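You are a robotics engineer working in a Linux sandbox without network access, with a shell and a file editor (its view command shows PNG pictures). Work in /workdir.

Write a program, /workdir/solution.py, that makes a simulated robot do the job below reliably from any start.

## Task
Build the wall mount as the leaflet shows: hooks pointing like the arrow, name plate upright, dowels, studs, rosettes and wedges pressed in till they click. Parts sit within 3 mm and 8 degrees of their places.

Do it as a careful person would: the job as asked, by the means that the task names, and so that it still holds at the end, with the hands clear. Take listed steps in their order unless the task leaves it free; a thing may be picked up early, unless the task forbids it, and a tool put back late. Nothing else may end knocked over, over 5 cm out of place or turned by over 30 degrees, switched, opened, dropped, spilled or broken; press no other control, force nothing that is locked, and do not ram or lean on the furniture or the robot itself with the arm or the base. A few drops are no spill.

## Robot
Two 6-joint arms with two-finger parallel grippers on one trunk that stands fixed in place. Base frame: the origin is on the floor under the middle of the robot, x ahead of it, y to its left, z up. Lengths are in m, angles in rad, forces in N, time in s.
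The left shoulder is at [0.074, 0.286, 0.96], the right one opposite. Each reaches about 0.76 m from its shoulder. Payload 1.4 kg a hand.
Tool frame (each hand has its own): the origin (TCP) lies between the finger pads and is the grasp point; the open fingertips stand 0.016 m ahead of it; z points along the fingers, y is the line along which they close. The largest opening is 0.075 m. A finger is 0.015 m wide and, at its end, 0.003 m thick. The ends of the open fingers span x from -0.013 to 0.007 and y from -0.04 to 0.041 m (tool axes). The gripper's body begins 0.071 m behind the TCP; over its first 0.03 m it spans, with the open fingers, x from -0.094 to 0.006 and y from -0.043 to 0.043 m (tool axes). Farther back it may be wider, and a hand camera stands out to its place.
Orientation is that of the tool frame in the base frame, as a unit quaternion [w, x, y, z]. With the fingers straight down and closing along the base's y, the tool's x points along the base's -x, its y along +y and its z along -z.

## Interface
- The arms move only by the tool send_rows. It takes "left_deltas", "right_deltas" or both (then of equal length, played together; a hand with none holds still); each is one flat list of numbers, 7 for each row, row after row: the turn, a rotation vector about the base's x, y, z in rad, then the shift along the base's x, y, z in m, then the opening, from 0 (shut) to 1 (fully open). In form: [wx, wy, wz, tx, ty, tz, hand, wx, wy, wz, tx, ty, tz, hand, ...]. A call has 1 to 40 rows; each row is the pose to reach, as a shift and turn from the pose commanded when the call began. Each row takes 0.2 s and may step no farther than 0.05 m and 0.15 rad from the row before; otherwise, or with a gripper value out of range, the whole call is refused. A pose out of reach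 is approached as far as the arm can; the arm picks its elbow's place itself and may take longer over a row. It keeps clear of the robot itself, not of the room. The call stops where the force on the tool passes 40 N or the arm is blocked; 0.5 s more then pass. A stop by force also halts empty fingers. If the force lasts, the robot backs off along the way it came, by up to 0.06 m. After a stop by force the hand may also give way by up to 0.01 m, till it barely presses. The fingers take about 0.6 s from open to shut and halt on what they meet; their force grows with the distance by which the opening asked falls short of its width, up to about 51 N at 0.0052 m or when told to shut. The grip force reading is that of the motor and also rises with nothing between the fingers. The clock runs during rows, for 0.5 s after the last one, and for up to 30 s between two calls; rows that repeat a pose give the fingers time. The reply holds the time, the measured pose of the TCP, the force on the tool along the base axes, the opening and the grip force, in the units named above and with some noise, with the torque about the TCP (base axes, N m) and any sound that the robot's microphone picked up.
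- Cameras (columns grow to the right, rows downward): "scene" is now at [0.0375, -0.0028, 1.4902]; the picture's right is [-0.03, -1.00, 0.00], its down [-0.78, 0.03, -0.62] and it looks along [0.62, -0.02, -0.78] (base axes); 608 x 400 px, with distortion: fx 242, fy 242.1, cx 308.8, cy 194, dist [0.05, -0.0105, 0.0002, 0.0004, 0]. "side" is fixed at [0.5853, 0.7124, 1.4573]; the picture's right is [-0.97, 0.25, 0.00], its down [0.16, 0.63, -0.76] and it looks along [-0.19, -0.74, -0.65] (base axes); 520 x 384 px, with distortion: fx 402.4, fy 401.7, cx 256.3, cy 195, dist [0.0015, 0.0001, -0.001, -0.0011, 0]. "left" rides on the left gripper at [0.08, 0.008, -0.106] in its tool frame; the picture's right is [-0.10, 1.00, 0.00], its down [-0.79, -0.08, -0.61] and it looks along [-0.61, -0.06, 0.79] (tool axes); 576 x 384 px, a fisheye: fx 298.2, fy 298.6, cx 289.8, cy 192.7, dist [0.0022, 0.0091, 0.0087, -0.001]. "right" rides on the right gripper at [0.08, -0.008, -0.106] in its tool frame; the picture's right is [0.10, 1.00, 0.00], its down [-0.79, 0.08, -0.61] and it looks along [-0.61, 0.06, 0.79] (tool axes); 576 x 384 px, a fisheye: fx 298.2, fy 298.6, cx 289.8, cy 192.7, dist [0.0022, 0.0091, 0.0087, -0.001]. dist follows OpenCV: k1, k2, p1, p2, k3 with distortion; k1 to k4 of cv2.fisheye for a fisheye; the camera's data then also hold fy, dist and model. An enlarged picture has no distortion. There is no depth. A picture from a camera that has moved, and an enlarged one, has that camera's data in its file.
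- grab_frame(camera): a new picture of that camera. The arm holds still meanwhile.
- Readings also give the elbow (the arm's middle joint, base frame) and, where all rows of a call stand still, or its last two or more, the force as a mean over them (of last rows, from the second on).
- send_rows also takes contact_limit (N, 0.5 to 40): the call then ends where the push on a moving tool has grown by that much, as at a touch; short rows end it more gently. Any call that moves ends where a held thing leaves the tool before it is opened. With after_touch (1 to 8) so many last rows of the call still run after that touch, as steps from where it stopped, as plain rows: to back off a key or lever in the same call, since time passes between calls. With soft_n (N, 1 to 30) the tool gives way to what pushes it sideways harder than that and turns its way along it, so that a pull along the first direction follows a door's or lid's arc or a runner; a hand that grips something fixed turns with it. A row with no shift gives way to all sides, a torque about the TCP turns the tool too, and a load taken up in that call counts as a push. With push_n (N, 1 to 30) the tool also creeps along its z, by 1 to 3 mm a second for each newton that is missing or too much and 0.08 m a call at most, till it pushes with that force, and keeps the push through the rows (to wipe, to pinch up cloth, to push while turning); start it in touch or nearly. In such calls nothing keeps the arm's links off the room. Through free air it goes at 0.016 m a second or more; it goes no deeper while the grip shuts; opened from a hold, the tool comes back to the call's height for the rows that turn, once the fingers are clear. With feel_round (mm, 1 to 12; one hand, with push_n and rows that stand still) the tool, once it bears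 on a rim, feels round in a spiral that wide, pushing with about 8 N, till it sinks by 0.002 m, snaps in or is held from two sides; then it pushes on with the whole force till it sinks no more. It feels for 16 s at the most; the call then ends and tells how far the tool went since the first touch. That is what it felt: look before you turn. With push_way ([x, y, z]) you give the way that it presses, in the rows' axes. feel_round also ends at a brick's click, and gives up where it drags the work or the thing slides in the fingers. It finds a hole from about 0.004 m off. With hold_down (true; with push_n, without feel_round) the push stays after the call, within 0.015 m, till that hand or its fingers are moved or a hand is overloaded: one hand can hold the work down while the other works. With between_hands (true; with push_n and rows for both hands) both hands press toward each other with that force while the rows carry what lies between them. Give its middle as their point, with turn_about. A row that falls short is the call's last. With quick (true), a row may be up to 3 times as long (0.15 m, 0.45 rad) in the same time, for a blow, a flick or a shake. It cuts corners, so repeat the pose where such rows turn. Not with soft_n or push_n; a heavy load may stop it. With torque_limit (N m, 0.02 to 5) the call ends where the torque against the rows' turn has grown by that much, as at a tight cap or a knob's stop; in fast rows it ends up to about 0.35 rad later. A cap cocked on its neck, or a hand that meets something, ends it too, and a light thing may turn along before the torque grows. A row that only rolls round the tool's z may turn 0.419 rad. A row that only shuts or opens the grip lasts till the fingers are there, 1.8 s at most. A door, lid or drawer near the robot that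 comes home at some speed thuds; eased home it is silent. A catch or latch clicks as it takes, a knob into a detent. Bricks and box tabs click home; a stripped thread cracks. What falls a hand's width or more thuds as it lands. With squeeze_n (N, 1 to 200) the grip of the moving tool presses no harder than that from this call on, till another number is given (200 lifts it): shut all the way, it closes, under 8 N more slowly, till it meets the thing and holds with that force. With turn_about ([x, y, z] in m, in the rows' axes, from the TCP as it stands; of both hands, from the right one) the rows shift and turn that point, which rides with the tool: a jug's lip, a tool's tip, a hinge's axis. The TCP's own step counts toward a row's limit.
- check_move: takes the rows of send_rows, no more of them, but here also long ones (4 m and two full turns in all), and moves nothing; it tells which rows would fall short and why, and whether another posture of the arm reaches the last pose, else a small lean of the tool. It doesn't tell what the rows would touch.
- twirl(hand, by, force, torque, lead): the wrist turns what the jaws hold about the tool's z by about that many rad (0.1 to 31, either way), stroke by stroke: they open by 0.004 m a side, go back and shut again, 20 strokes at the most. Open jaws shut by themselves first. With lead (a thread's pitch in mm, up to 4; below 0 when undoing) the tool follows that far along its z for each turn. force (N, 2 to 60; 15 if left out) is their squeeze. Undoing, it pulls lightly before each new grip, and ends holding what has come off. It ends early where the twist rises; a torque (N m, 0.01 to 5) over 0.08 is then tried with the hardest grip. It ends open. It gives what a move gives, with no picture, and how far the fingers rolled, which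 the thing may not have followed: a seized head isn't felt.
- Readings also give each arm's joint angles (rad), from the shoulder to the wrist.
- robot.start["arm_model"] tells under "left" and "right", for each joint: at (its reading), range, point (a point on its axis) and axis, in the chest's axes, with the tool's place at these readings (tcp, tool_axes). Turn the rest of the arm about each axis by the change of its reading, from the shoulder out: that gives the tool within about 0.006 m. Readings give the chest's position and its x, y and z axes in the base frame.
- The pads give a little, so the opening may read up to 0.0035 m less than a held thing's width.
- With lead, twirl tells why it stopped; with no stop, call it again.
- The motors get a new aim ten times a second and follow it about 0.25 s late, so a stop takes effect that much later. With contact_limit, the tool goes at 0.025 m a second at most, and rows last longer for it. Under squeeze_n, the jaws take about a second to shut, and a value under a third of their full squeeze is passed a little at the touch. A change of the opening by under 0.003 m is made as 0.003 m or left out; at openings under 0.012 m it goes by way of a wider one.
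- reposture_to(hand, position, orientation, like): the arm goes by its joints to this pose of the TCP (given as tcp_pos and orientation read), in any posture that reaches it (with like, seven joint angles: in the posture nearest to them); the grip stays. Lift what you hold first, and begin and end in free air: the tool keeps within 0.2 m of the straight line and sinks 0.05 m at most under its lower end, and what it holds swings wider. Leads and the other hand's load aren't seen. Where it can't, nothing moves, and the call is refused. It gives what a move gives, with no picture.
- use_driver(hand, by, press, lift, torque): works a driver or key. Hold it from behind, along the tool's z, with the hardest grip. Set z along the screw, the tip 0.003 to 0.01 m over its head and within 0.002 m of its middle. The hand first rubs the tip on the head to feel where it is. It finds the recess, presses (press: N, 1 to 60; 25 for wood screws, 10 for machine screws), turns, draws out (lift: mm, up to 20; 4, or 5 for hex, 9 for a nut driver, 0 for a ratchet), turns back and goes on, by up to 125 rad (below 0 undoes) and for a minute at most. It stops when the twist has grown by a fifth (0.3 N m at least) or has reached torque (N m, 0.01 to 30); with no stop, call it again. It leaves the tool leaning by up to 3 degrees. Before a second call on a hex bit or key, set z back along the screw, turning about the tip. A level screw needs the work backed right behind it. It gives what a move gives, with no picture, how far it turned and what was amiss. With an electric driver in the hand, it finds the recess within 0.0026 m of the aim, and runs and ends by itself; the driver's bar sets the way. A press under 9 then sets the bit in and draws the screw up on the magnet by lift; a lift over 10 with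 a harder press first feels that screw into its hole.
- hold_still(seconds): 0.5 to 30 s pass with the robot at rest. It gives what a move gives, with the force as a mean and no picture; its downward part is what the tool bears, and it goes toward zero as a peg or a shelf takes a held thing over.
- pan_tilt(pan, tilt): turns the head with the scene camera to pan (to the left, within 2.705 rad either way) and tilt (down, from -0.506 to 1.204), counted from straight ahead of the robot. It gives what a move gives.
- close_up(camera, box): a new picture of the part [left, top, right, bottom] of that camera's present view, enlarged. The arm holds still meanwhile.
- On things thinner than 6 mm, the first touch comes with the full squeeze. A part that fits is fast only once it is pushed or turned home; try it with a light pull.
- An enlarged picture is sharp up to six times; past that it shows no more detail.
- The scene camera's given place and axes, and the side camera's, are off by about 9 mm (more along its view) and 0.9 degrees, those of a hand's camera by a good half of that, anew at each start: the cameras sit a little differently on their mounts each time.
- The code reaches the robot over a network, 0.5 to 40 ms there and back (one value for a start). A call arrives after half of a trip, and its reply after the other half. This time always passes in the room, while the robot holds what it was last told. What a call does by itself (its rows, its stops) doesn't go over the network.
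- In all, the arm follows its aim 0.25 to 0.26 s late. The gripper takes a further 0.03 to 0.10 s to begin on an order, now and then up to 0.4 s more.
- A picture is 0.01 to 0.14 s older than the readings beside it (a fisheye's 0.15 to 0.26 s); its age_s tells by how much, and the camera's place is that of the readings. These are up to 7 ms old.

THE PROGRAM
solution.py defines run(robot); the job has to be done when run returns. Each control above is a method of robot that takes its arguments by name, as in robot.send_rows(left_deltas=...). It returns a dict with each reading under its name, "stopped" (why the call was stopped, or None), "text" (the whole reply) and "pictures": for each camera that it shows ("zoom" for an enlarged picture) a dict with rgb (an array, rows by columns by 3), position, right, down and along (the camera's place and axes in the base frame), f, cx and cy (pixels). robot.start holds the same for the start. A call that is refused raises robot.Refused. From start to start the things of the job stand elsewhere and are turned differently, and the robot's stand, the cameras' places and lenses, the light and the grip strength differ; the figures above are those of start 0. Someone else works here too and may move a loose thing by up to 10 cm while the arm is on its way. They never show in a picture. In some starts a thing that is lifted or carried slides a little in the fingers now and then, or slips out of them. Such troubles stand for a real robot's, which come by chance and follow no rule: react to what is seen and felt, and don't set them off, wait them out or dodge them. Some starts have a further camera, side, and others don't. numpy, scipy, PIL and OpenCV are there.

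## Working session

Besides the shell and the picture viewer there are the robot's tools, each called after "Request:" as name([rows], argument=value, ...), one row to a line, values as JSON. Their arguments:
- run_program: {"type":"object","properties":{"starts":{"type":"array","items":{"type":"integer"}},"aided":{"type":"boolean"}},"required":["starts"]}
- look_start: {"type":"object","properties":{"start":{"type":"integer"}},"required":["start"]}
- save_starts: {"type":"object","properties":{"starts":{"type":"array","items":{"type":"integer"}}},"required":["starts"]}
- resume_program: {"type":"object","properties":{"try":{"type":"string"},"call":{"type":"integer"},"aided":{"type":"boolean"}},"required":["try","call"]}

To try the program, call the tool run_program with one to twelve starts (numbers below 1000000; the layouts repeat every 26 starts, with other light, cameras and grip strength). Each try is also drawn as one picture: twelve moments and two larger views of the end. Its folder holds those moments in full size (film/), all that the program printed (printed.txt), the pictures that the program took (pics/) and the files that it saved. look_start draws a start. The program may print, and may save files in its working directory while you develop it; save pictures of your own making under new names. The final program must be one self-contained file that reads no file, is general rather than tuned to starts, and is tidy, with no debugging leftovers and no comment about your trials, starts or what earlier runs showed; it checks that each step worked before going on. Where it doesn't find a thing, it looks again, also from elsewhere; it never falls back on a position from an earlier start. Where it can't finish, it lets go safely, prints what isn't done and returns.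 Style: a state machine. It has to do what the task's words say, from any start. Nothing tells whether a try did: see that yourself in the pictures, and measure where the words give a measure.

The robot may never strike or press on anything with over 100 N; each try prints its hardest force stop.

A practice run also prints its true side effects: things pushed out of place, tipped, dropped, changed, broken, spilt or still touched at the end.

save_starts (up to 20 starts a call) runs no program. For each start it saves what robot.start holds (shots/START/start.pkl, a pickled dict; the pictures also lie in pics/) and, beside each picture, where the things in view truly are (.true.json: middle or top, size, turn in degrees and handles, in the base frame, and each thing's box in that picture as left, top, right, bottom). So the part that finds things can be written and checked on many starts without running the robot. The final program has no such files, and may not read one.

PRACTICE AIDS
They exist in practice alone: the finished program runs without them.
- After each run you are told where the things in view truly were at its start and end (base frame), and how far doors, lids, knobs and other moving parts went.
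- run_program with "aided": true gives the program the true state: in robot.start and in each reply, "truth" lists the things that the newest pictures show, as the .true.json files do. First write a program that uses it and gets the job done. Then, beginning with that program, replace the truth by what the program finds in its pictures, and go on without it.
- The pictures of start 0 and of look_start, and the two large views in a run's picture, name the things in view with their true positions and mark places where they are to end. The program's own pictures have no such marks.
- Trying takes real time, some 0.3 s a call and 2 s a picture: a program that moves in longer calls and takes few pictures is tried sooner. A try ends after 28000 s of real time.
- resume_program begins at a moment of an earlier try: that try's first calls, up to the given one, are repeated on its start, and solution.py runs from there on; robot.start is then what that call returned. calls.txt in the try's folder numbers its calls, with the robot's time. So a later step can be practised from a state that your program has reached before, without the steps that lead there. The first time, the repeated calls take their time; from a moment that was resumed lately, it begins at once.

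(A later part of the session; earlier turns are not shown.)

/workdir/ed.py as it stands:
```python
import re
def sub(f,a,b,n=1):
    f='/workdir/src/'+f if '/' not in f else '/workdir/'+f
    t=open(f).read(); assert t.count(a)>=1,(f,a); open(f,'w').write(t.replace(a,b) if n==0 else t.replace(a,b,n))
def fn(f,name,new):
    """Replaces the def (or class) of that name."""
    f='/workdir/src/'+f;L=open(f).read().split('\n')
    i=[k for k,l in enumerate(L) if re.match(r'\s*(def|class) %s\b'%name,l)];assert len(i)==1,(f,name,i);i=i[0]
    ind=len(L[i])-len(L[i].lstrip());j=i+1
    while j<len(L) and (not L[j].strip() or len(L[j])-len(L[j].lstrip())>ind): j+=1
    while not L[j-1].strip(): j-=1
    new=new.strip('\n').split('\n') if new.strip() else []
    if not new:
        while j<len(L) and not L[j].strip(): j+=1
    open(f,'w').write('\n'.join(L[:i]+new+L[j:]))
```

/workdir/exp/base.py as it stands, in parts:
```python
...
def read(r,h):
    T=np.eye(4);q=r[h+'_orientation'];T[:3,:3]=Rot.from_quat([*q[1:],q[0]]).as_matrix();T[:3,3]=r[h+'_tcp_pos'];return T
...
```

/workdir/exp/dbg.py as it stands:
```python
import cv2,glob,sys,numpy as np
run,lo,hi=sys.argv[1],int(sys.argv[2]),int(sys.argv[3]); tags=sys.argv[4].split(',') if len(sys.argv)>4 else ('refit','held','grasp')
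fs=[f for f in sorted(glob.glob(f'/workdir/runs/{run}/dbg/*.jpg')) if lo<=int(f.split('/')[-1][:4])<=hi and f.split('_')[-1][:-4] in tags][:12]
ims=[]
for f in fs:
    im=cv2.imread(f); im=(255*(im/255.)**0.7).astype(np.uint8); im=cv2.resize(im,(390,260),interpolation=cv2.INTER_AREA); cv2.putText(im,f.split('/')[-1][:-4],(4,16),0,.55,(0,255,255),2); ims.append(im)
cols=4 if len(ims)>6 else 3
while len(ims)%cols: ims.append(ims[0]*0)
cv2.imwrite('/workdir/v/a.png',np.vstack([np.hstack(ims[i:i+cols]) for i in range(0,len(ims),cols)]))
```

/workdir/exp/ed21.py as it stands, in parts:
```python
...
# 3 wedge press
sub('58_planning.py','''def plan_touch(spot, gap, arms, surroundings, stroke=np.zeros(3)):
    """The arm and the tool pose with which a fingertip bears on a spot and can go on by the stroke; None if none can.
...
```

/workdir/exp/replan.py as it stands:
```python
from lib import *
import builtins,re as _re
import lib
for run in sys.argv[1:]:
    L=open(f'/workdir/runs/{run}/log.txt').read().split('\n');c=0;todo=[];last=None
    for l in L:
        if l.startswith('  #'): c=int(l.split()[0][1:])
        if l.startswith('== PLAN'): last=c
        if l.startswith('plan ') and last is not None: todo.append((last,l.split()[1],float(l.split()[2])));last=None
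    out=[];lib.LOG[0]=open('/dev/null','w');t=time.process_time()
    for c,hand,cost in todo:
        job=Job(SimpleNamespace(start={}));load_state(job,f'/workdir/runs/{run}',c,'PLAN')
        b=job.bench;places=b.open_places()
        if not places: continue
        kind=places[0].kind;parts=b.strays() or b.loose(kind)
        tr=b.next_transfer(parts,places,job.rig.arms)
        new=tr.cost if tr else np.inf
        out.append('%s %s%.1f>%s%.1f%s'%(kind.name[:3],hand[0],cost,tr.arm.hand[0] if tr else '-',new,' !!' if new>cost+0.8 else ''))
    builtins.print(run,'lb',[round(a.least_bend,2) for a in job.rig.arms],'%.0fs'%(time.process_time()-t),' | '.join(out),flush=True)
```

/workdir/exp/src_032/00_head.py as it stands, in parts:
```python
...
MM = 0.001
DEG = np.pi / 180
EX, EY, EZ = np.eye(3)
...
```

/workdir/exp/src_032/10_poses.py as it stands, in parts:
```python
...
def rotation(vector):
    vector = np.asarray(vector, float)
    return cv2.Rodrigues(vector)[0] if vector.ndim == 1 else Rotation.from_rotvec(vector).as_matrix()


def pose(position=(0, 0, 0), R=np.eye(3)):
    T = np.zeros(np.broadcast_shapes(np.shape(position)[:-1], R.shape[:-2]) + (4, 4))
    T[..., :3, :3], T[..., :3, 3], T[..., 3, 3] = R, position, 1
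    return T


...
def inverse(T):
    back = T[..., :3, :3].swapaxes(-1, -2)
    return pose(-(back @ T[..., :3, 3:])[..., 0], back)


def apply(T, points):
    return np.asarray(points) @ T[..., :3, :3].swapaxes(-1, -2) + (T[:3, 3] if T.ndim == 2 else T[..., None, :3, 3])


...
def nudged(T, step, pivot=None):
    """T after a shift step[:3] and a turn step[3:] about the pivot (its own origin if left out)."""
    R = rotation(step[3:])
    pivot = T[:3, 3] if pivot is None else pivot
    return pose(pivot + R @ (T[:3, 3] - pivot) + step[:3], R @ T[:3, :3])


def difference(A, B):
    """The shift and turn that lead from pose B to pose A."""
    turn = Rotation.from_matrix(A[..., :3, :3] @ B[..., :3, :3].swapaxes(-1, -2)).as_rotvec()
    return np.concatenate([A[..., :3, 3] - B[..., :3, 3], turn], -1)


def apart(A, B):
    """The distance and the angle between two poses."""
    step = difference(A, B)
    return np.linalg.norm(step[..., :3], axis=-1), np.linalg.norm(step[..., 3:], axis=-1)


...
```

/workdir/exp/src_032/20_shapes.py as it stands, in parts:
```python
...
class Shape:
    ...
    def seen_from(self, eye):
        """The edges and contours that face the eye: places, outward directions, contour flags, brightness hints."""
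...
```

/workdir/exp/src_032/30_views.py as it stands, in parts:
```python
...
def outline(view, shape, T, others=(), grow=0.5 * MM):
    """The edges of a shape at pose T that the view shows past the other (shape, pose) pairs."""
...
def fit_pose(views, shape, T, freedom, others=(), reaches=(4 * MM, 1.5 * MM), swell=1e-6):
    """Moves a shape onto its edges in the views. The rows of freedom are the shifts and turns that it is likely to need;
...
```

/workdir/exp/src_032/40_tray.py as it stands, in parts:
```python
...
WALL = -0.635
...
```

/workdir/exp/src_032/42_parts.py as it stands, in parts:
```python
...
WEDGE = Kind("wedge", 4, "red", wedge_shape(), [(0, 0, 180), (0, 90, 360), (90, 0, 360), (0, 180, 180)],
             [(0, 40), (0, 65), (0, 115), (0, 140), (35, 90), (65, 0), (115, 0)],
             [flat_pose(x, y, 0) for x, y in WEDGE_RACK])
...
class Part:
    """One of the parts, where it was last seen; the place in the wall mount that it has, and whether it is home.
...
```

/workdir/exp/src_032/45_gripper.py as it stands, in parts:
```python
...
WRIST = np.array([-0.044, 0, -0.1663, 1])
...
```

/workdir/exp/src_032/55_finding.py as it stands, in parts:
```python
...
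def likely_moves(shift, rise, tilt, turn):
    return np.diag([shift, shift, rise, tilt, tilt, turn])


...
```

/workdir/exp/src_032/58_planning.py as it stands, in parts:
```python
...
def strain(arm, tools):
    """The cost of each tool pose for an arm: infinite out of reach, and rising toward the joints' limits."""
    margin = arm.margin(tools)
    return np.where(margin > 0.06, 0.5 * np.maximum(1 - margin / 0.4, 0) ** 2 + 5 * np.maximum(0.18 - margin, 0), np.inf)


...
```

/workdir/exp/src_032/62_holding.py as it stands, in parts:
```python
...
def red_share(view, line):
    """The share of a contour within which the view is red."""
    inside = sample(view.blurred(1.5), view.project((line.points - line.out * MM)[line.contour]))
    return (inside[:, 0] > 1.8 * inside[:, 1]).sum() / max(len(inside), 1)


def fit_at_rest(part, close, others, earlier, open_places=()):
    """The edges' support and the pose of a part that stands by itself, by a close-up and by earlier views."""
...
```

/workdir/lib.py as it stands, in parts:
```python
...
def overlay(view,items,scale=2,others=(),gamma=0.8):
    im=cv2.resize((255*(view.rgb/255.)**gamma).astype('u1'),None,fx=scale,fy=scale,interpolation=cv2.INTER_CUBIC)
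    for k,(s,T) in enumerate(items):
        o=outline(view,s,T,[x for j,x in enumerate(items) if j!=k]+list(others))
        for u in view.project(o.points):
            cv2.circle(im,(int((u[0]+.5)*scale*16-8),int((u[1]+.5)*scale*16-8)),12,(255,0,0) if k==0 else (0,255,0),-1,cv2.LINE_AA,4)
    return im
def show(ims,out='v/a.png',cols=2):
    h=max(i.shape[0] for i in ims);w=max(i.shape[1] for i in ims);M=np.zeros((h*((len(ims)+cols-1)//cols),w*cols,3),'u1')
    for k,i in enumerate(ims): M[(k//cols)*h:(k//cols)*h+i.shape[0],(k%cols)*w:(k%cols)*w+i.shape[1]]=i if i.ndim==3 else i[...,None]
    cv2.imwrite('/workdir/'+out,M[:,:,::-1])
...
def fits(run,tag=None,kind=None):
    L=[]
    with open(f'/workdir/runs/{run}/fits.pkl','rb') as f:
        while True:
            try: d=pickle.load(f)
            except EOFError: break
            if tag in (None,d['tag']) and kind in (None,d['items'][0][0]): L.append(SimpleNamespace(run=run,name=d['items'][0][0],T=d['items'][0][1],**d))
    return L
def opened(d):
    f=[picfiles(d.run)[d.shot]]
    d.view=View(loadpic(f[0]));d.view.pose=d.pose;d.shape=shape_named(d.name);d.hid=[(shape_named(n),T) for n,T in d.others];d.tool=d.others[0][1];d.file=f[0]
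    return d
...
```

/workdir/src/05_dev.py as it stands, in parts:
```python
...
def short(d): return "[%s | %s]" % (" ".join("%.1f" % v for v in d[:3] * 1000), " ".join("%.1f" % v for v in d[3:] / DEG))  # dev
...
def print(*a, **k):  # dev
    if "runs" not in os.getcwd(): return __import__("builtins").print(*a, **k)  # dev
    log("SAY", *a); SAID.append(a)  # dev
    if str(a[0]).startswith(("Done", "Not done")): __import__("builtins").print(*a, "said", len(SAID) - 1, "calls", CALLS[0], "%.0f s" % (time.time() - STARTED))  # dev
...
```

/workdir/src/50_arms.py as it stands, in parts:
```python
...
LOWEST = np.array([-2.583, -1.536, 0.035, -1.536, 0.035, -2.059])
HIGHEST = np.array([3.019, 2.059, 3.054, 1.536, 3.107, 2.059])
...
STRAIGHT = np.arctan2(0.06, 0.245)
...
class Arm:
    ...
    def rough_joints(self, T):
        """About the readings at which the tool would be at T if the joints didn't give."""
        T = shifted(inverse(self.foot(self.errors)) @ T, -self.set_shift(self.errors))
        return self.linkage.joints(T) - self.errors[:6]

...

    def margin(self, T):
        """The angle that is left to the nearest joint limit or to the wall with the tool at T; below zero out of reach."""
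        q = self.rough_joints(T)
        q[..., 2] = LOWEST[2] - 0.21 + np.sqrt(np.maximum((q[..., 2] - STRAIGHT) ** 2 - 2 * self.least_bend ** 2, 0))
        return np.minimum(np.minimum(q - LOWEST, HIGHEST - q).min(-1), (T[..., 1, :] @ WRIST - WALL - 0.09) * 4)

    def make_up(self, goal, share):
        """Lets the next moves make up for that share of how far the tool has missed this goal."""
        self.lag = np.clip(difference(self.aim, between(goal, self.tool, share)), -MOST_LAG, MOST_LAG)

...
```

```bash
cd /workdir; grep -n "margin(" src/*.py; python3 - <<'EOF'
import sys; sys.path.insert(0,'/workdir')
from ed import *
s=open('/workdir/src/50_arms.py').read()
a=s.index('    def margin(self, T):'); b=s.index('    def make_up(')
s=s[:a]+'''    def margins(self, T):
        """The angle that is left to the nearest joint limit or to the wall with the tool at T, below zero out of reach:
        as it is likely to be, and as it is if the set shift takes less from the reach than it seems to."""
        q, lost = self.rough_joints(T), 2 * self.least_bend ** 2
        room = np.minimum(np.minimum(q - LOWEST, HIGHEST - q).min(-1), (T[..., 1, :] @ WRIST - WALL - 0.09) * 4)
        return [np.minimum(room, np.sqrt(np.maximum((q[..., 2] - STRAIGHT) ** 2 - loss, 0)) - 0.21)
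                for loss in (lost, max(lost - 0.1, 0))]

    def margin(self, T):
        return self.margins(T)[0]

'''+s[b:]
open('/workdir/src/50_arms.py','w').write(s)
sub('58_planning.py','''    margin = arm.margin(tools)
    return np.where(margin > 0.06, 0.5''','''    margin, at_best = arm.margins(tools)
    return np.where(at_best > 0.06, 0.5''')
EOF
(timeout 560 ./py exp/replan.py 033_start25 033_start21 023_start86 > /tmp/r1.txt 2>&1 &) ; timeout 560 ./py exp/replan.py 033_start20 022_start83 019_start57 > /tmp/r2.txt 2>&1; sleep 20; cat /tmp/r1.txt /tmp/r2.txt
```

```text
src/50_arms.py:166:        return poses[(self.margin(poses) > 0.05).argmax()]
src/50_arms.py:192:    def margin(self, T):
src/50_arms.py:208:        room, margin = relief.clearance(apply(starts, cloud)), self.margin(starts)
src/58_planning.py:73:    margin = arm.margin(tools)
src/70_job.py:392:        best = (np.minimum(sights, 0.85) - (arm.margin(tools) < 0.05)).argmax()
033_start25 lb [np.float64(0.37), np.float64(0.39)] 60s dow r1.5>r1.6 | dow l1.5>l1.6 | dow r1.0>r1.0 | dow r1.8>r2.0 | bat l1.1>l1.1 | bat r1.1>r1.1 | bat l1.1>l1.1 | pla r1.4>l3.6 !! | pla r1.5>r1.9 | stu r2.3>r2.4 | stu l2.8>l3.0 | ros r1.7>r1.8 | ros l2.2>l2.2 | hoo l2.0>l1.8 | hoo l2.1>l2.2 | hoo l1.2>l1.3 | hoo l3.8>l3.9 | hoo l2.5>l2.6 | hoo r1.0>r1.1 | wed r2.1>r2.1 | wed r2.1>r2.1 | wed r4.3>r4.3 | wed r4.3>r5.4 !!
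033_start21 lb [np.float64(0.36), np.float64(0.21)] 76s dow l1.5>l1.6 | dow l2.3>r2.5 | dow r2.6>r2.6 | dow r4.9>r4.9 | dow l3.7>l3.7 | bat r1.6>r1.6 | bat l1.1>l1.1 | pla l2.1>l2.8 | stu l2.5>l2.5 | stu l2.8>l2.9 | ros l1.9>l1.9 | ros l4.0>l4.0 | ros l2.3>l2.3 | hoo l1.2>l1.2 | hoo l2.6>l2.7 | hoo l1.4>l1.4 | hoo l1.0>l1.0 | hoo l4.0>l4.0 | hoo l2.7>l2.7 | hoo l1.2>l1.2 | wed r2.1>r2.1 | wed r3.6>r3.6 | wed r6.2>r6.2 | wed l4.3>l4.3 | wed r6.3>r6.3 | wed l4.3>l4.3
023_start86 lb [np.float64(0.23), np.float64(0.26)] 90s dow l2.3>l2.4 | dow r2.3>r2.7 | dow r1.7>r1.8 | dow r1.8>r1.8 | bat r1.4>r1.5 | bat l1.1>l1.1 | pla l3.8>l4.1 | pla l2.4>l2.6 | pla l1.4>l1.6 | stu l2.3>l2.5 | stu r3.0>r3.1 | ros l2.2>l2.2 | ros l2.4>l2.4 | hoo l1.2>l1.2 | hoo l1.4>l1.5 | hoo l1.0>l1.1 | hoo l1.6>l1.7 | hoo l1.2>l1.2 | wed r2.1>r2.1 | wed r4.0>r4.0 | wed l2.1>l2.1 | wed r6.2>r6.2 | wed l4.3>l4.3 | wed r6.3>r6.3 | wed l4.3>l4.3
033_start20 lb [np.float64(0.18), np.float64(0.19)] 110s dow r1.6>r1.6 | dow l2.4>l2.4 | dow r1.0>r1.0 | dow r3.2>r3.2 | bat r1.1>r1.1 | bat l2.6>l2.6 | bat l1.4>l1.4 | pla r5.6>r6.6 !! | pla r3.1>r4.1 !! | stu l2.9>l2.9 | stu r3.0>r3.1 | ros r2.2>r2.2 | ros l2.2>l2.2 | ros r5.2>r5.2 | ros r2.9>r2.9 | hoo l1.5>l1.5 | hoo l2.7>l2.7 | hoo r1.3>r1.3 | hoo l2.7>l2.7 | hoo l1.4>l1.5 | hoo l3.7>l3.7 | hoo l1.2>l1.2 | hoo l5.4>l5.5 | hoo l3.0>l3.0 | hoo r1.1>r1.1 | wed r2.1>r2.1 | wed r2.1>r2.1 | wed r4.3>r4.3 | wed r6.2>r6.2 | wed l4.3>l4.3
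022_start83 lb [np.float64(0.2), np.float64(0.27)] 80s dow l1.9>l2.2 | dow r2.9>r3.2 | dow r1.4>r1.4 | dow r2.1>r2.3 | dow r2.1>r2.2 | bat r1.5>r1.6 | bat l1.1>l1.1 | pla l4.5>l5.1 | pla l3.2>l3.9 | stu l2.4>l2.4 | stu l2.8>l2.8 | ros l1.9>l1.9 | ros l2.8>l2.8 | hoo l1.2>l1.3 | hoo l2.6>l2.7 | hoo l1.4>l1.5 | hoo l1.3>l1.4 | hoo l2.8>l2.9 | hoo l1.3>l1.3 | wed r2.1>r2.1 | wed r4.0>r4.0 | wed l2.1>l2.1 | wed r6.2>r6.2 | wed l4.3>l4.3 | wed r6.4>r6.4 | wed l4.3>l4.3
019_start57 lb [np.float64(0.2), np.float64(0.27)] 97s dow r2.1>l2.2 | dow l1.7>l2.2 | dow r1.4>r1.4 | dow r1.7>r2.2 | bat r1.4>r1.6 | bat l1.1>l1.1 | pla l3.7>l5.0 !! | pla l2.9>l4.2 !! | pla l3.6>l5.1 !! | stu l2.3>l2.3 | stu l2.7>l2.8 | ros l1.9>l1.9 | ros l2.8>l2.8 | hoo l1.2>l1.2 | hoo l2.6>l2.7 | hoo l1.4>l1.5 | hoo l1.3>l1.4 | hoo l2.8>l2.9 | hoo l1.3>l1.3 | wed r2.1>r2.1 | wed r4.0>r4.0 | wed l2.1>l2.1 | wed r6.2>r6.2 | wed l4.3>l4.3 | wed r6.4>r6.4 | wed l4.3>l4.3
```

```bash
cd /workdir; python3 - <<'EOF'
import sys; sys.path.insert(0,'/workdir')
from ed import *
sub('58_planning.py','''    return np.where(at_best > 0.06, 0.5 * np.maximum(1 - margin / 0.4, 0) ** 2 + 5 * np.maximum(0.18 - margin, 0), np.inf)''',
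'''    costs = np.interp(margin, (-0.21, 0.06, 0.18, 0.28, 0.4), (5.5, 0.96, 0.15, 0.045, 0))
    return np.where(at_best > 0.06, costs, np.inf)''')
EOF
sed -n 2076,2200p runs/033_start22/log.txt | cut -c1-220 | grep -v "^     lag"
```

```text
plan right 6.177 width 7.0 ('-0/-90', 7.0, array([  -5., -378.,    0.])) ('+0/90', 7.0, array([-146.,    0.,    0.])) grip [-0.  -3.5 34.5]
== APPROACH wedge 2700 s, cpu 276, 476 MB
  #830 t1363 right 19  at [  -4.6 -381.1  111.6] F [1.0, -0.1, 0.2] gap 21.1/0
  #831 grab_frame right
look right False 419 0.894 [0.0 0.9 -0.2 | -0.1 0.3 -0.1]
  #832 close_up right
refit wedge [1.8 1.9 9.8 | -2.5 -3.3 0.6] 0.586 at [  -3.2 -376.1    9.8]
== PLAN wedge 2715 s, cpu 283, 476 MB
route wedge 7.895 [(1, [28.0, 75.0, 28.0], 1.0)]
route wedge 6.179 [(1, [-146.0, 0.0, 0.0], 1.0), (0, [28.0, 75.0, 28.0], 1.0)]
plan right 6.179 width 7.0 ('+4/-90', 7.0, array([  -3.2, -376.1,    9.8])) ('+0/90', 7.0, array([-146.,    0.,    0.])) grip [-0.  -3.5 34.5]
== APPROACH wedge 2719 s, cpu 286, 476 MB
  #833 t1376 right 8  at [  -7.7 -375.9  121.4] F [1.8, -1.8, 0.1] gap 21.1/0
  #834 grab_frame right
look right False 416 0.897 [-0.1 -0.7 -0.3 | -0.1 0.3 -0.2]
  #835 close_up right
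refit wedge [-2.2 0.3 0.1 | 0.0 2.6 -0.4] 0.582 at [  -5.4 -375.8    9.8]
  #836 t1379 right 7 {'contact_limit': 20} at [  -7.6 -375.8   73. ] F [-0.3, 0.4, 0.5] gap 21.1/0
  #837 grab_frame right
look right False 420 0.889 [-0.1 0.0 0.7 | 0.0 0.0 -0.0]
  #838 close_up right
refit wedge [-0.1 1.3 -0.0 | 0.2 0.3 0.2] 0.689 at [  -5.5 -374.5    9.8]
== GRASP wedge 2732 s, cpu 288, 476 MB
  #839 t1384 right 11 {'contact_limit': 15} at [  -6.7 -375.8   45.3] F [-0.2, -0.3, 1.3] gap 21.1/0
  #840 grab_frame right
look right False 426 0.872 [-0.3 0.1 -0.1 | -0.1 0.1 0.1]
miss [-1.5 0.3 1.2 | -0.1 -0.0 -0.3]
  #841 t1386 right 10 {'contact_limit': 15} at [  -4.8 -376.9   44.8] F [-2.0, 0.4, 0.4] gap 21.1/0
  #842 grab_frame right
look right False 422 0.873 [0.1 0.5 -0.0 | -0.0 0.0 0.1]
miss [0.5 -0.2 0.7 | -0.1 0.0 0.2]
  #843 t1388 right 2  at [  -4.1 -376.9   44.7] F [-1.3, 1.5, 0.2] gap 6.5/55
  #844 close_up right
== CARRY wedge 2742 s, cpu 289, 476 MB
  #845 t1396 right 35  at [-146.9    4.2   52.7] F [-0.2, 0.2, 1.0] gap 6.5/55
== ALIGN wedge 2750 s, cpu 289, 476 MB
  #846 grab_frame right
look right False 202 0.781 [-0.2 0.5 -0.1 | 0.3 -0.1 0.1]
  #847 close_up right
held [0.7 -0.6 0.4 | 0.2 -0.0 -0.0] 0.714 0.985 moved at [-146.5    0.3   17.2] axis [-0.2 -0.4]
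miss [-0.5 0.3 14.2 | 0.4 -0.2 -0.1]
  #848 t1399 right 11 {'contact_limit': 12} at [-148.9    5.5   43.3] F [0.3, 2.1, 8.7] gap 6.2/55
  #849 grab_frame right
look right False 177 0.771 [-0.4 0.8 1.1 | 0.1 0.1 0.1]
  #850 close_up right
held [-0.1 0.0 -0.1 | -0.2 -0.2 0.1] 0.693 0.985 still at [-149.1    2.3    8.9] axis [ 0.4 -0.2]
miss [-3.1 2.3 5.9 | 0.2 0.4 -0.1]
  #851 t1402 right 11 {'contact_limit': 12} at [-149.1    5.2   44.4] F [-1.8, -0.4, 4.9] gap 6.2/55 stopped in row 6 (right hand): the force on the tool changed by as much as was asked; the commanded pose now lies on th
  #852 t1404 right 8 {'contact_limit': 12} at [-148.5    4.6   44.2] F [-1.2, -1.0, 1.2] gap 6.2/55 stopped in row 6 (right hand): the force on the tool changed by as much as was asked; the commanded pose now lies on the
SAY align: the hand or the wedge met something on the way down
== RECOVER wedge 2770 s, cpu 291, 476 MB
  #853 t1404 right 2  at [-148.9    5.2   44.3] F [-1.1, -1.8, 2.1] gap 6.2/55
release at [-145. -378.    0.] -0/-90 False
== CARRY wedge 2773 s, cpu 292, 476 MB
  #854 t1412 right 32  at [-145.4 -382.    58.3] F [-0.2, -0.6, 1.2] gap 6.2/55
== ALIGN wedge 2783 s, cpu 292, 476 MB
  #855 grab_frame right
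look right False 387 0.907 [0.1 0.5 0.6 | -0.3 0.3 -0.1]
  #856 close_up right
held [-0.0 0.2 -0.0 | -0.3 -0.1 0.1] 0.709 0.985 moved at [-146.  -377.2   23.5] axis [0.2 0.6]
miss [-1.0 0.8 8.9 | -0.6 0.2 0.2]
  #857 t1414 right 11 {'contact_limit': 12} at [-145.4 -383.3   58.6] F [1.1, -0.1, 2.0] gap 6.2/55 stopped in row 4 (right hand): the force on the tool changed by as much as was asked; the commanded pose now lies on the
  #858 t1416 right 7 {'contact_limit': 12} at [-145.1 -382.6   58.5] F [0.6, -1.5, 4.2] gap 6.2/55 stopped in row 5 (right hand): the force on the tool changed by as much as was asked; the commanded pose now lies on the 
SAY align: the hand or the wedge met something on the way down
== RECOVER wedge 2793 s, cpu 293, 476 MB
  #859 t1417 right 2  at [-145.2 -383.1   58.6] F [1.1, -0.7, 4.2] gap 6.2/55
release at [ -75. -378.    0.] -0/-90 False
== CARRY wedge 2796 s, cpu 294, 476 MB
  #860 t1421 right 11  at [ -73.8 -384.4   60.3] F [-0.3, 0.2, 0.9] gap 6.2/55
== ALIGN wedge 2801 s, cpu 294, 476 MB
  #861 grab_frame right
look right False 414 0.9 [-0.0 -0.4 0.4 | -0.1 0.2 -0.2]
  #862 close_up right
held [0.1 0.0 -0.0 | -0.1 0.1 0.1] 0.701 0.985 still at [ -74.4 -380.4   25.3] axis [0.  0.4]
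miss [0.6 -2.4 10.7 | -0.4 0.0 -0.4]
  #863 t1423 right 11 {'contact_limit': 12} at [ -73.3 -381.2   58.7] F [-2.3, 0.4, 0.8] gap 6.2/55 stopped in row 6 (right hand): the force on the tool changed by as much as was asked; the commanded pose now lies on the
  #864 t1425 right 7 {'contact_limit': 12} at [ -73.4 -381.3   58.4] F [0.1, 0.5, 1.4] gap 6.2/55 stopped in row 5 (right hand): the force on the tool changed by as much as was asked; the commanded pose now lies on the r
SAY align: the hand or the wedge met something on the way down
== RECOVER wedge 2812 s, cpu 294, 476 MB
  #865 t1426 right 2  at [ -73.4 -381.4   58.5] F [-2.5, 1.3, 2.5] gap 6.2/55
  #866 t1427 right 11 {'contact_limit': 8} at [ -73.5 -381.4   58.7] F [0.1, 0.1, 1.1] gap 6.2/55 stopped in row 3 (right hand): the force on the tool changed by as much as was asked; the commanded pose now lies on the r
  #867 t1429 right 7  at [ -73.  -382.4   84.9] F [0.3, -0.7, -1.3] gap 16.4/0
== SURVEY wedge 2820 s, cpu 295, 476 MB
  #868 t1433 right 16  at [-335.6 -419.   285.9] F [0.4, -0.1, 0.5] gap 16.4/0
  #869 close_up scene
  #870 close_up scene
  #871 close_up scene
  #872 close_up scene
  #873 grab_frame scene
tray at [0.4 -0.1 -0.0 | 0.0 0.0 -0.0] 0.744
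confirm wedge [  -4.258 -375.39    27.705] -0.834 False
    wedge [0.68, 0.68, 0.63, 0.62, 0.62, 0.61, 1.1, 1.1]
found wedge 1.098 [ -74.  -372.1   21.6] [0.04 0.93 0.37] 178.123
== PLAN None 2832 s, cpu 302, 482 MB
== EXAMINE wedge 2832 s, cpu 302, 482 MB
examine right +0/-105 [ -77.918 -386.592   96.641]
  #874 t1444 right 17  at [ -78.1 -384.5   99.3] F [-0.5, 0.3, 1.3] gap 74.6/0
== CHECK wedge 2839 s, cpu 302, 482 MB
  #875 grab_frame right
look right False 391 0.897 [0.1 0.2 0.3 | -0.1 0.3 -0.1]
  #876 close_up right
refit wedge [-0.5 0.7 1.8 | 0.7 -0.1 -0.2] 0.474 at [ -75.2 -388.1   16.8]
```

```bash
cd /workdir; python3 exp/dbg.py 033_start22 830 850; grep -n "WEDGE\b" src/42_parts.py; grep -n "seats" src/*.py
```

```text
95:WEDGE = Kind("wedge", 4, "red", wedge_shape(), [(0, 0, 180), (0, 90, 360), (90, 0, 360), (0, 180, 180)],
98:KINDS = (DOWEL, BATTEN, PLATE, STUD, ROSETTE, HOOK, WEDGE)
src/42_parts.py:66:    """A kind of part, with the ways in which it rests on a level ground or leans on something, and its seats in the holders.
src/42_parts.py:71:    def __init__(self, name, count, colour, shape, rests, leans, seats=()):
src/42_parts.py:72:        self.name, self.count, self.colour, self.shape, self.seats = name, count, colour, shape, seats
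src/55_finding.py:258:    the places are those in which a part may be found besides its seats."""
src/55_finding.py:313:        seats = [*kind.seats, *(place.pose for place in self.places if place.kind is kind)]
src/55_finding.py:314:        rated += [self.rate(kind, T, layers) for T in seats if np.linalg.norm(T[:3, 3] - spot) < 0.05]
src/58_planning.py:124:    stops = [Stop(kind, grips, T, arms, 0.4, floor=T[2, 3]) for T in kind.seats
src/62_holding.py:34:    rivals += [(0.05, seat) for seat in part.kind.seats if apart(seat, T)[0] < 0.04]
```

View /workdir/v/a.png

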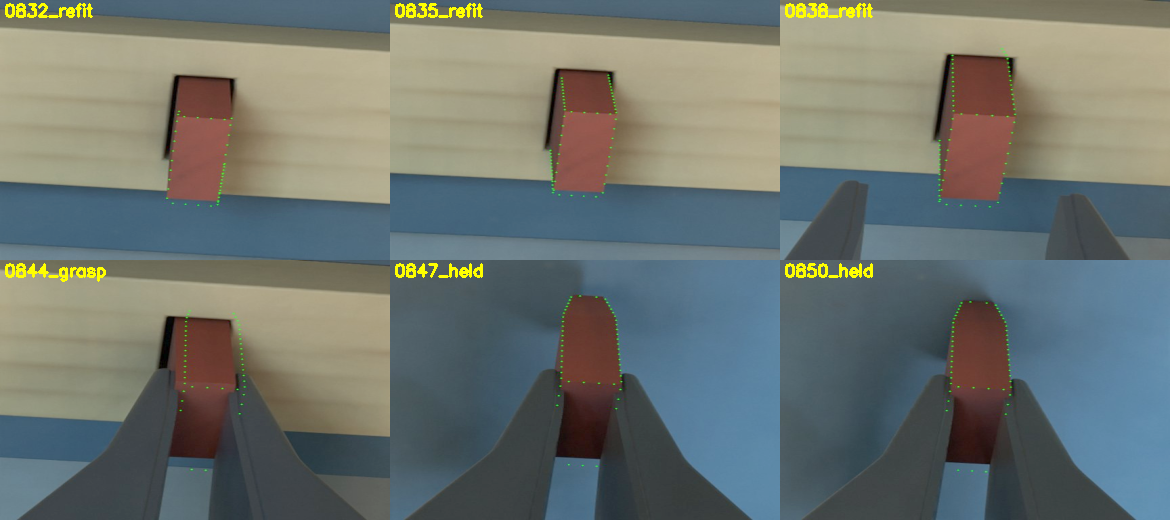

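```bash
cd /workdir; cat > exp/w22.py <<'EOF'
from lib import *
import builtins
run='033_start22'
d=opened([d for d in fits(run,'refit','wedge') if d.call==832][0])
seat=min(WEDGE.seats,key=lambda T:apart(T,d.T)[0])
part=Part(WEDGE,seat);part.seen_closely=False
ims=[]
for T in (seat,seat@pose(R=rotation(EZ*np.pi)),d.T):
    U,w=fit_pose([d.view],WEDGE.shape,T,likely_moves(2*MM,.3*MM,1*DEG,5*DEG),d.hid,(5*MM,2*MM,1*MM,.5*MM))
    line=outline(d.view,WEDGE.shape,U,d.hid)
    builtins.print(short(difference(U,T)),len(w),w.mean(),'least',0.4*len(WEDGE.shape.seen_from(apply(inverse(T),d.view.eye))),'red',red_share(d.view,line),w.round(1))
    ims.append(overlay(d.view,[(WEDGE.shape,U)],1,d.hid))
show(ims,cols=3)
s,T=fit_at_rest(part,d.view,d.hid,());builtins.print(s,short(difference(T,seat)))
EOF
timeout 500 ./py exp/w22.py; sed -n 60,121p src/42_parts.py
```

```text
[-0.3 -0.4 0.0 | -0.3 0.1 0.1] 59 0.488194542866571 least 26.8 red 1.0 [0.9 1.  1.  1.  0.9 1.  1.  0.9 0.8 0.6 0.9 1.  0.9 0.9 0.9 0.8 0.8 0.1 0.3 1.  0.9 0.9 0.9 0.9 0.  0.  0.  0.1 0.  0.  0.  0.  0.  0.  0.  0.  0.  0.  0.  0.  0.  0.  0.  0.  0.9 1.  0.7 0.6 0.5
 0.2 0.2 0.1 0.1 0.1 0.5 0.9 0.9 0.9 0.9]
[-0.3 -0.4 0.0 | -0.3 0.1 0.1] 59 0.4881945428664115 least 26.8 red 1.0 [0.  0.  0.  0.1 0.  0.  0.  0.  0.  0.  0.  0.  0.  0.  0.  0.  0.  0.  0.  0.  0.9 1.  0.7 0.6 0.5 0.2 0.2 0.1 0.1 0.1 0.5 0.9 0.9 0.9 0.9 0.9 1.  1.  1.  0.9 1.  1.  0.9 0.8 0.6 0.9 1.  0.9 0.9
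 0.9 0.8 0.8 0.1 0.3 1.  0.9 0.9 0.9 0.9]
[-0.0 0.0 0.0 | 0.0 -0.0 0.0] 42 0.5664318186129341 least 17.6 red 0.8928571428571429 [0.9 0.9 0.9 0.8 0.7 0.9 0.1 0.2 0.8 0.7 0.6 0.6 0.6 0.6 0.6 0.6 0.6 0.6 0.8 1.  0.9 0.  0.  0.  0.  0.1 0.7 0.5 0.6 0.5 0.4 0.5 0.6 0.8 0.6 0.6 0.  0.2 0.7 0.9 0.9 0.7]
0.48448026307172115 [-0.3 -0.4 0.1 | -0.3 0.2 0.1]

# A way to rest: the pose, and the turn about the vertical after which it looks the same (0 if round).
Rest = namedtuple("Rest", "pose period")


class Kind:
    """A kind of part, with the ways in which it rests on a level ground or leans on something, and its seats in the holders.

    Rests and leans are given as roll, pitch and period in degrees.
    """

    def __init__(self, name, count, colour, shape, rests, leans, seats=()):
        self.name, self.count, self.colour, self.shape, self.seats = name, count, colour, shape, seats
        self.rests, self.leans = ([Rest(resting(shape, roll, pitch), period * DEG) for roll, pitch, period in ways]
                                  for ways in (rests, [(*lean, 360) for lean in leans]))


DOWEL = Kind("dowel", 4, "pale",
             turned_shape([(4.8, 0), (5.6, 0.55), (6, 1.5), (6, 32.5), (5.6, 33.45), (4.8, 34)], rounded=True),
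             [(0, 0, 0), (0, 90, 180)], [(0, 25), (0, 48), (0, 70)], [flat_pose(x, y, 0) for x, y in DOWEL_RACK])
BATTEN = Kind("batten", 2, "walnut", batten_shape(), [(0, 0, 180), (90, 0, 180), (25, 0, 360)], [(0, 8), (15, 8), (-15, 8)])
PLATE = Kind("plate", 1, "slate", plate_shape(),
             [(0, 0, 180), (0, 90, 360), (0, 25, 360), (90, 0, 360), (-90, 0, 360)], [(12, 0), (0, 48)])
STUD = Kind("stud", 2, "brass", turned_shape([(2, 0), (3, 1.25), (3, 19)], [(7, 19), (7, 27), (4, 30)]),
            [(0, 0, 0), (0, 180, 0), (0, 80, 360)], [(0, 30), (0, 55), (0, 110), (0, 135)],
            [flat_pose(x, y, 2 * MM) for x, y in STUD_HOLDERS])
PEG_PROFILE = [(4.8, 0), (6, 1.5), (6, 11)]
PEG = turned_shape(PEG_PROFILE, rounded=True)
ROSETTE = Kind("rosette", 2, "walnut",
               turned_shape(PEG_PROFILE, [(13.93, 11), (13.93, 20.1), (10.9, 23.9), (6, 25.6), (0, 26.1)], rounded=True),
               [(0, 0, 0), (0, 180, 0), (0, 90, 360), (0, 50, 360)], [(0, 25), (0, 125), (0, 155)],
               [flat_pose(x, y, 2 * MM) for x, y in ROSETTE_HOLDERS])
HOOK = Kind("hook", 4, "pale", hook_shape(),
            [(0, 0, 360), (90, 0, 360), (-90, 0, 360), (0, -90, 360), (0, 180, 360), (0, 75, 360)],
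            [(70, 0), (-70, 0), (110, 0), (-110, 0), (0, -70), (0, -110), (25, -90), (-25, -90), (65, -90), (-65, -90)])
WEDGE = Kind("wedge", 4, "red", wedge_shape(), [(0, 0, 180), (0, 90, 360), (90, 0, 360), (0, 180, 180)],
             [(0, 40), (0, 65), (0, 115), (0, 140), (35, 90), (65, 0), (115, 0)],
             [flat_pose(x, y, 0) for x, y in WEDGE_RACK])
KINDS = (DOWEL, BATTEN, PLATE, STUD, ROSETTE, HOOK, WEDGE)


class Part:
    """One of the parts, where it was last seen; the place in the wall mount that it has, and whether it is home.

    A doubtful part is to be looked at from near before the work goes on.
    """

    def __init__(self, kind, T, merit=0.0):
        self.kind, self.pose, self.merit = kind, T, merit
        self.place, self.home, self.seen_closely, self.doubtful = None, False, False, False

    @property
    def middle(self):
        return apply(self.pose, self.kind.shape.middle)

    @property
    def skin(self):
        return apply(self.pose, self.kind.shape.skin)


def shapes_of(parts):
    return [(part.kind.shape, part.pose) for part in parts]
```

View /workdir/v/a.png

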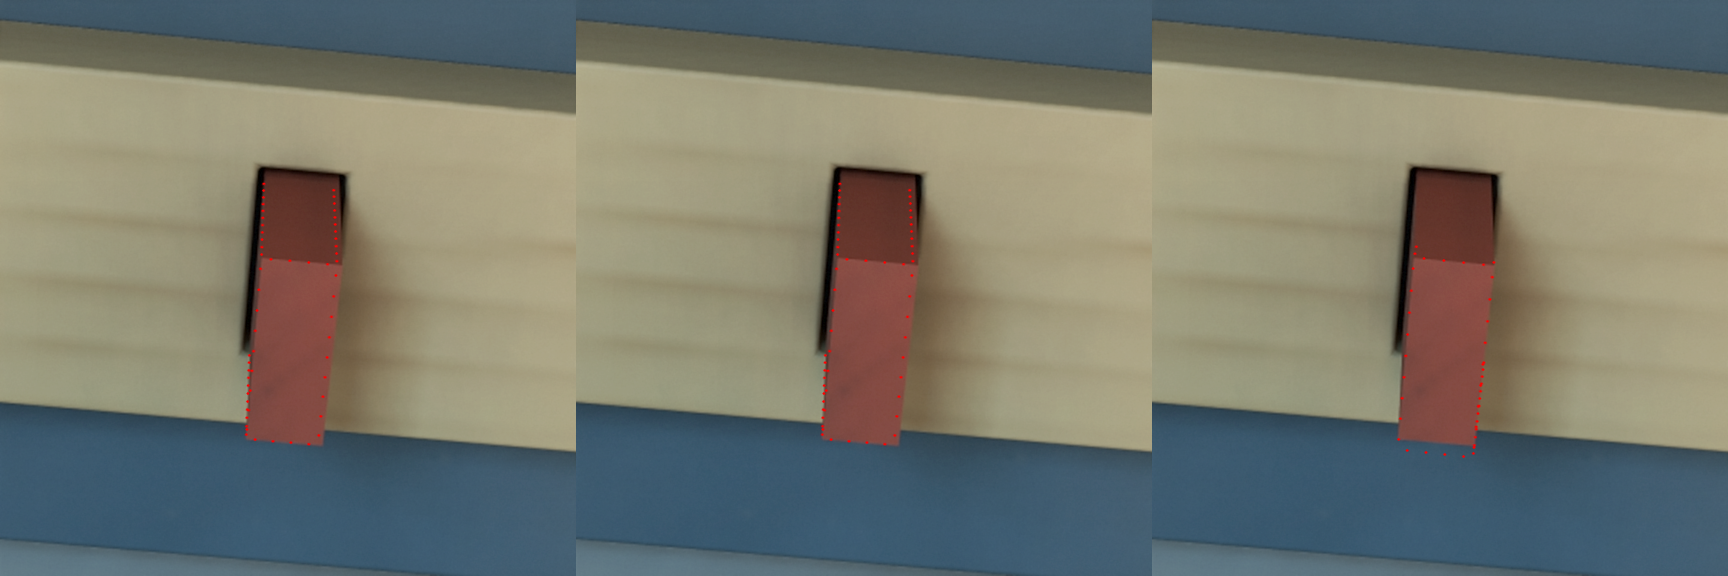

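```bash
cd /workdir; grep -n -A10 "def wedge_shape" src/42_parts.py; cat > exp/w23.py <<'EOF'
from lib import *
import builtins
run='033_start22'
d=opened([d for d in fits(run,'refit','wedge') if d.call==832][0])
seat=min(WEDGE.seats,key=lambda T:apart(T,d.T)[0])
R=[]
for dx in np.arange(-1.5,1.6,.5):
  for tilt in np.arange(-4,4.1,1):
    T=nudged(seat,np.r_[dx*MM,0,0,0,tilt*DEG,0],apply(seat,EZ*.03))
    U,w=fit_pose([d.view],WEDGE.shape,T,likely_moves(2*MM,.3*MM,1*DEG,5*DEG),d.hid,(.5*MM,.35*MM))
    U,w=fit_pose([d.view],WEDGE.shape,U,likely_moves(2*MM,.3*MM,1*DEG,5*DEG)*.1,d.hid,(.5*MM,))
    R.append((w.sum()/(len(w)+3),short(difference(U,seat)),len(w),U))
R.sort(key=lambda r:-r[0])
for r in R[:6]: builtins.print(r[:3])
im=overlay(d.view,[(WEDGE.shape,R[0][3])],3,d.hid)
builtins.print(d.view.eye/MM)
show([im[400:1400,600:1200],cv2.resize(d.view.rgb,None,fx=3,fy=3,interpolation=cv2.INTER_CUBIC)[400:1400,600:1200]],cols=2)
EOF
timeout 500 ./py exp/w23.py; for r in runs/02[12]_* runs/033_*; do grep -A3 "== APPROACH wedge" $r/log.txt >/dev/null; grep "^refit wedge" $r/log.txt | awk -F'[][]' '{split($4,a," "); if (a[2]<-370 && a[2]>-386 && a[3]<12) printf "%s(%s) ", $3, a[3]}'; echo; done
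```

```text
21:def wedge_shape():
22-    shape = Shape(2 * MM)
23-    foot, waist, top = (np.c_[rectangle(0, 0, thick, wide), np.full(4, z)] * MM
24-                        for thick, wide, z in ((4.6, 16, 0), (7, 18, 11), (7, 18, 36)))
25-    for low, high in ((foot, waist), (waist, top)):
26-        sides = unit(np.cross(np.roll(low, -1, 0) - low, high - low))
27-        for i in range(4):
28-            shape.add_edge(low[i], high[i], sides[i - 1], sides[i])
29-            if low is foot:
30-                shape.add_edge(low[i - 1], low[i], -EZ, sides[i - 1])
31-            else:
(np.float64(0.49462651549953046), '[0.0 -0.4 0.0 | -0.3 -0.7 0.4]', 59)
(np.float64(0.4771150631831808), '[0.2 -0.4 0.0 | -0.3 -1.1 0.6]', 48)
(np.float64(0.4764433406462921), '[0.3 -0.4 0.0 | -0.3 -1.2 0.7]', 48)
(np.float64(0.4700626639290481), '[-0.4 -0.4 0.0 | -0.3 0.3 0.3]', 59)
(np.float64(0.46917744774607356), '[-0.3 -0.4 0.0 | -0.4 0.3 0.2]', 59)
(np.float64(0.4617572722881073), '[-0.5 -0.4 0.0 | -0.3 0.5 0.3]', 59)
[ -12.0563 -295.6297  229.5211]
 0.695 at (0.5)  0.869 at (0.8)  0.725 at (0.5)  0.86 at (0.6)  0.712 at (0.5)  0.782 at (0.6)  0.737 at (0.5)  0.87 at (0.7) 
 0.791 at (0.3)  0.907 at (0.7)  0.75 at (0.5)  0.915 at (0.6)  0.763 at (0.4)  0.88 at (0.6)  0.744 at (0.5)  0.927 at (0.6) 
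 0.782 at (0.3)  0.884 at (0.4)  0.775 at (0.3)  0.895 at (0.5)  0.715 at (0.4)  0.899 at (0.5)  0.563 at (0.1)  0.536 at (0.2) 
 0.819 at (0.4)  0.893 at (0.5)  0.799 at (0.3)  0.855 at (0.5)  0.771 at (0.4)  0.909 at (0.5)  0.613 at (0.2)  0.676 at (0.5)  0.658 at (0.3)  0.79 at (0.5)  0.867 at (0.6) 
 0.602 at (0.5)  0.892 at (0.5)  0.691 at (0.5)  0.718 at (0.3)  0.78 at (0.5)  0.74 at (0.6)  0.579 at (0.3)  0.66 at (0.6) 
 0.722 at (0.4)  0.899 at (0.6)  0.774 at (0.4)  0.891 at (0.5)  0.729 at (0.4)  0.909 at (0.6)  0.629 at (0.2)  0.63 at (0.5) 
 0.77 at (0.5)  0.813 at (0.5)  0.707 at (0.5)  0.893 at (0.6)  0.695 at (0.5)  0.837 at (0.7)  0.64 at (0.2)  0.634 at (0.5)  0.644 at (0.3)  0.737 at (0.7)  0.85 at (0.7) 
 0.817 at (0.2)  0.905 at (0.5)  0.777 at (0.3)  0.889 at (0.4)  0.787 at (0.3)  0.907 at (0.5)  0.739 at (0.4)  0.897 at (0.5) 
 0.818 at (0.4)  0.907 at (0.6)  0.802 at (0.4)  0.897 at (0.5)  0.776 at (0.4)  0.88 at (0.7)  0.627 at (0.2)  0.63 at (0.5)  0.658 at (0.3)  0.861 at (0.4)  0.908 at (0.5) 
 0.844 at (0.3)  0.926 at (0.5)  0.775 at (0.4)  0.872 at (0.5)  0.8 at (0.4)  0.867 at (0.6)  0.781 at (0.5)  0.898 at (0.6) 
 0.785 at (0.3)  0.889 at (0.7)  0.609 at (0.)  0.634 at (0.2)  0.67 at (0.3)  0.707 at (0.7)  0.598 at (0.5)  0.833 at (0.8) 
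 0.834 at (0.3)  0.915 at (0.6)  0.866 at (0.3)  0.903 at (0.6)  0.763 at (0.3)  0.661 at (0.6)  0.666 at (0.2)  0.63 at (0.7) 
 0.818 at (0.3)  0.912 at (0.7)  0.8 at (0.4)  0.903 at (0.6)  0.802 at (0.4)  0.871 at (0.5)  0.794 at (0.4)  0.877 at (0.6) 
 0.761 at (0.4)  0.917 at (0.7)  0.749 at (0.4)  0.879 at (0.5)  0.747 at (0.4)  0.905 at (0.5)  0.642 at (0.2)  0.638 at (0.4) 
 0.725 at (0.5)  0.913 at (0.5)  0.704 at (0.5)  0.892 at (0.6)  0.647 at (0.5)  0.902 at (0.6)  0.687 at (1.7)  0.714 at (1.6) 
 0.811 at (0.3)  0.917 at (0.7)  0.886 at (0.4)  0.879 at (0.2)  0.632 at (0.3)  0.676 at (0.7)  0.628 at (0.4)  0.761 at (0.7) 
 0.798 at (0.3)  0.916 at (0.5)  0.793 at (0.4)  0.902 at (0.5)  0.773 at (0.3)  0.894 at (0.6)  0.586 at (9.8)  0.582 at (9.8)  0.689 at (9.8) 
 0.793 at (0.4)  0.841 at (0.5)  0.7 at (0.5)  0.823 at (0.6)  0.77 at (0.5)  0.872 at (0.6)  0.758 at (0.5)  0.874 at (0.7) 
 0.85 at (0.3)  0.907 at (0.7)  0.768 at (0.4)  0.88 at (0.6)  0.781 at (0.3)  0.891 at (0.6)  0.817 at (0.3)  0.87 at (0.7) 
 0.827 at (0.3)  0.91 at (0.4)  0.752 at (0.5)  0.88 at (0.6)  0.72 at (0.5)  0.885 at (0.5)  0.56 at (0.5)  0.886 at (1.3) 
```

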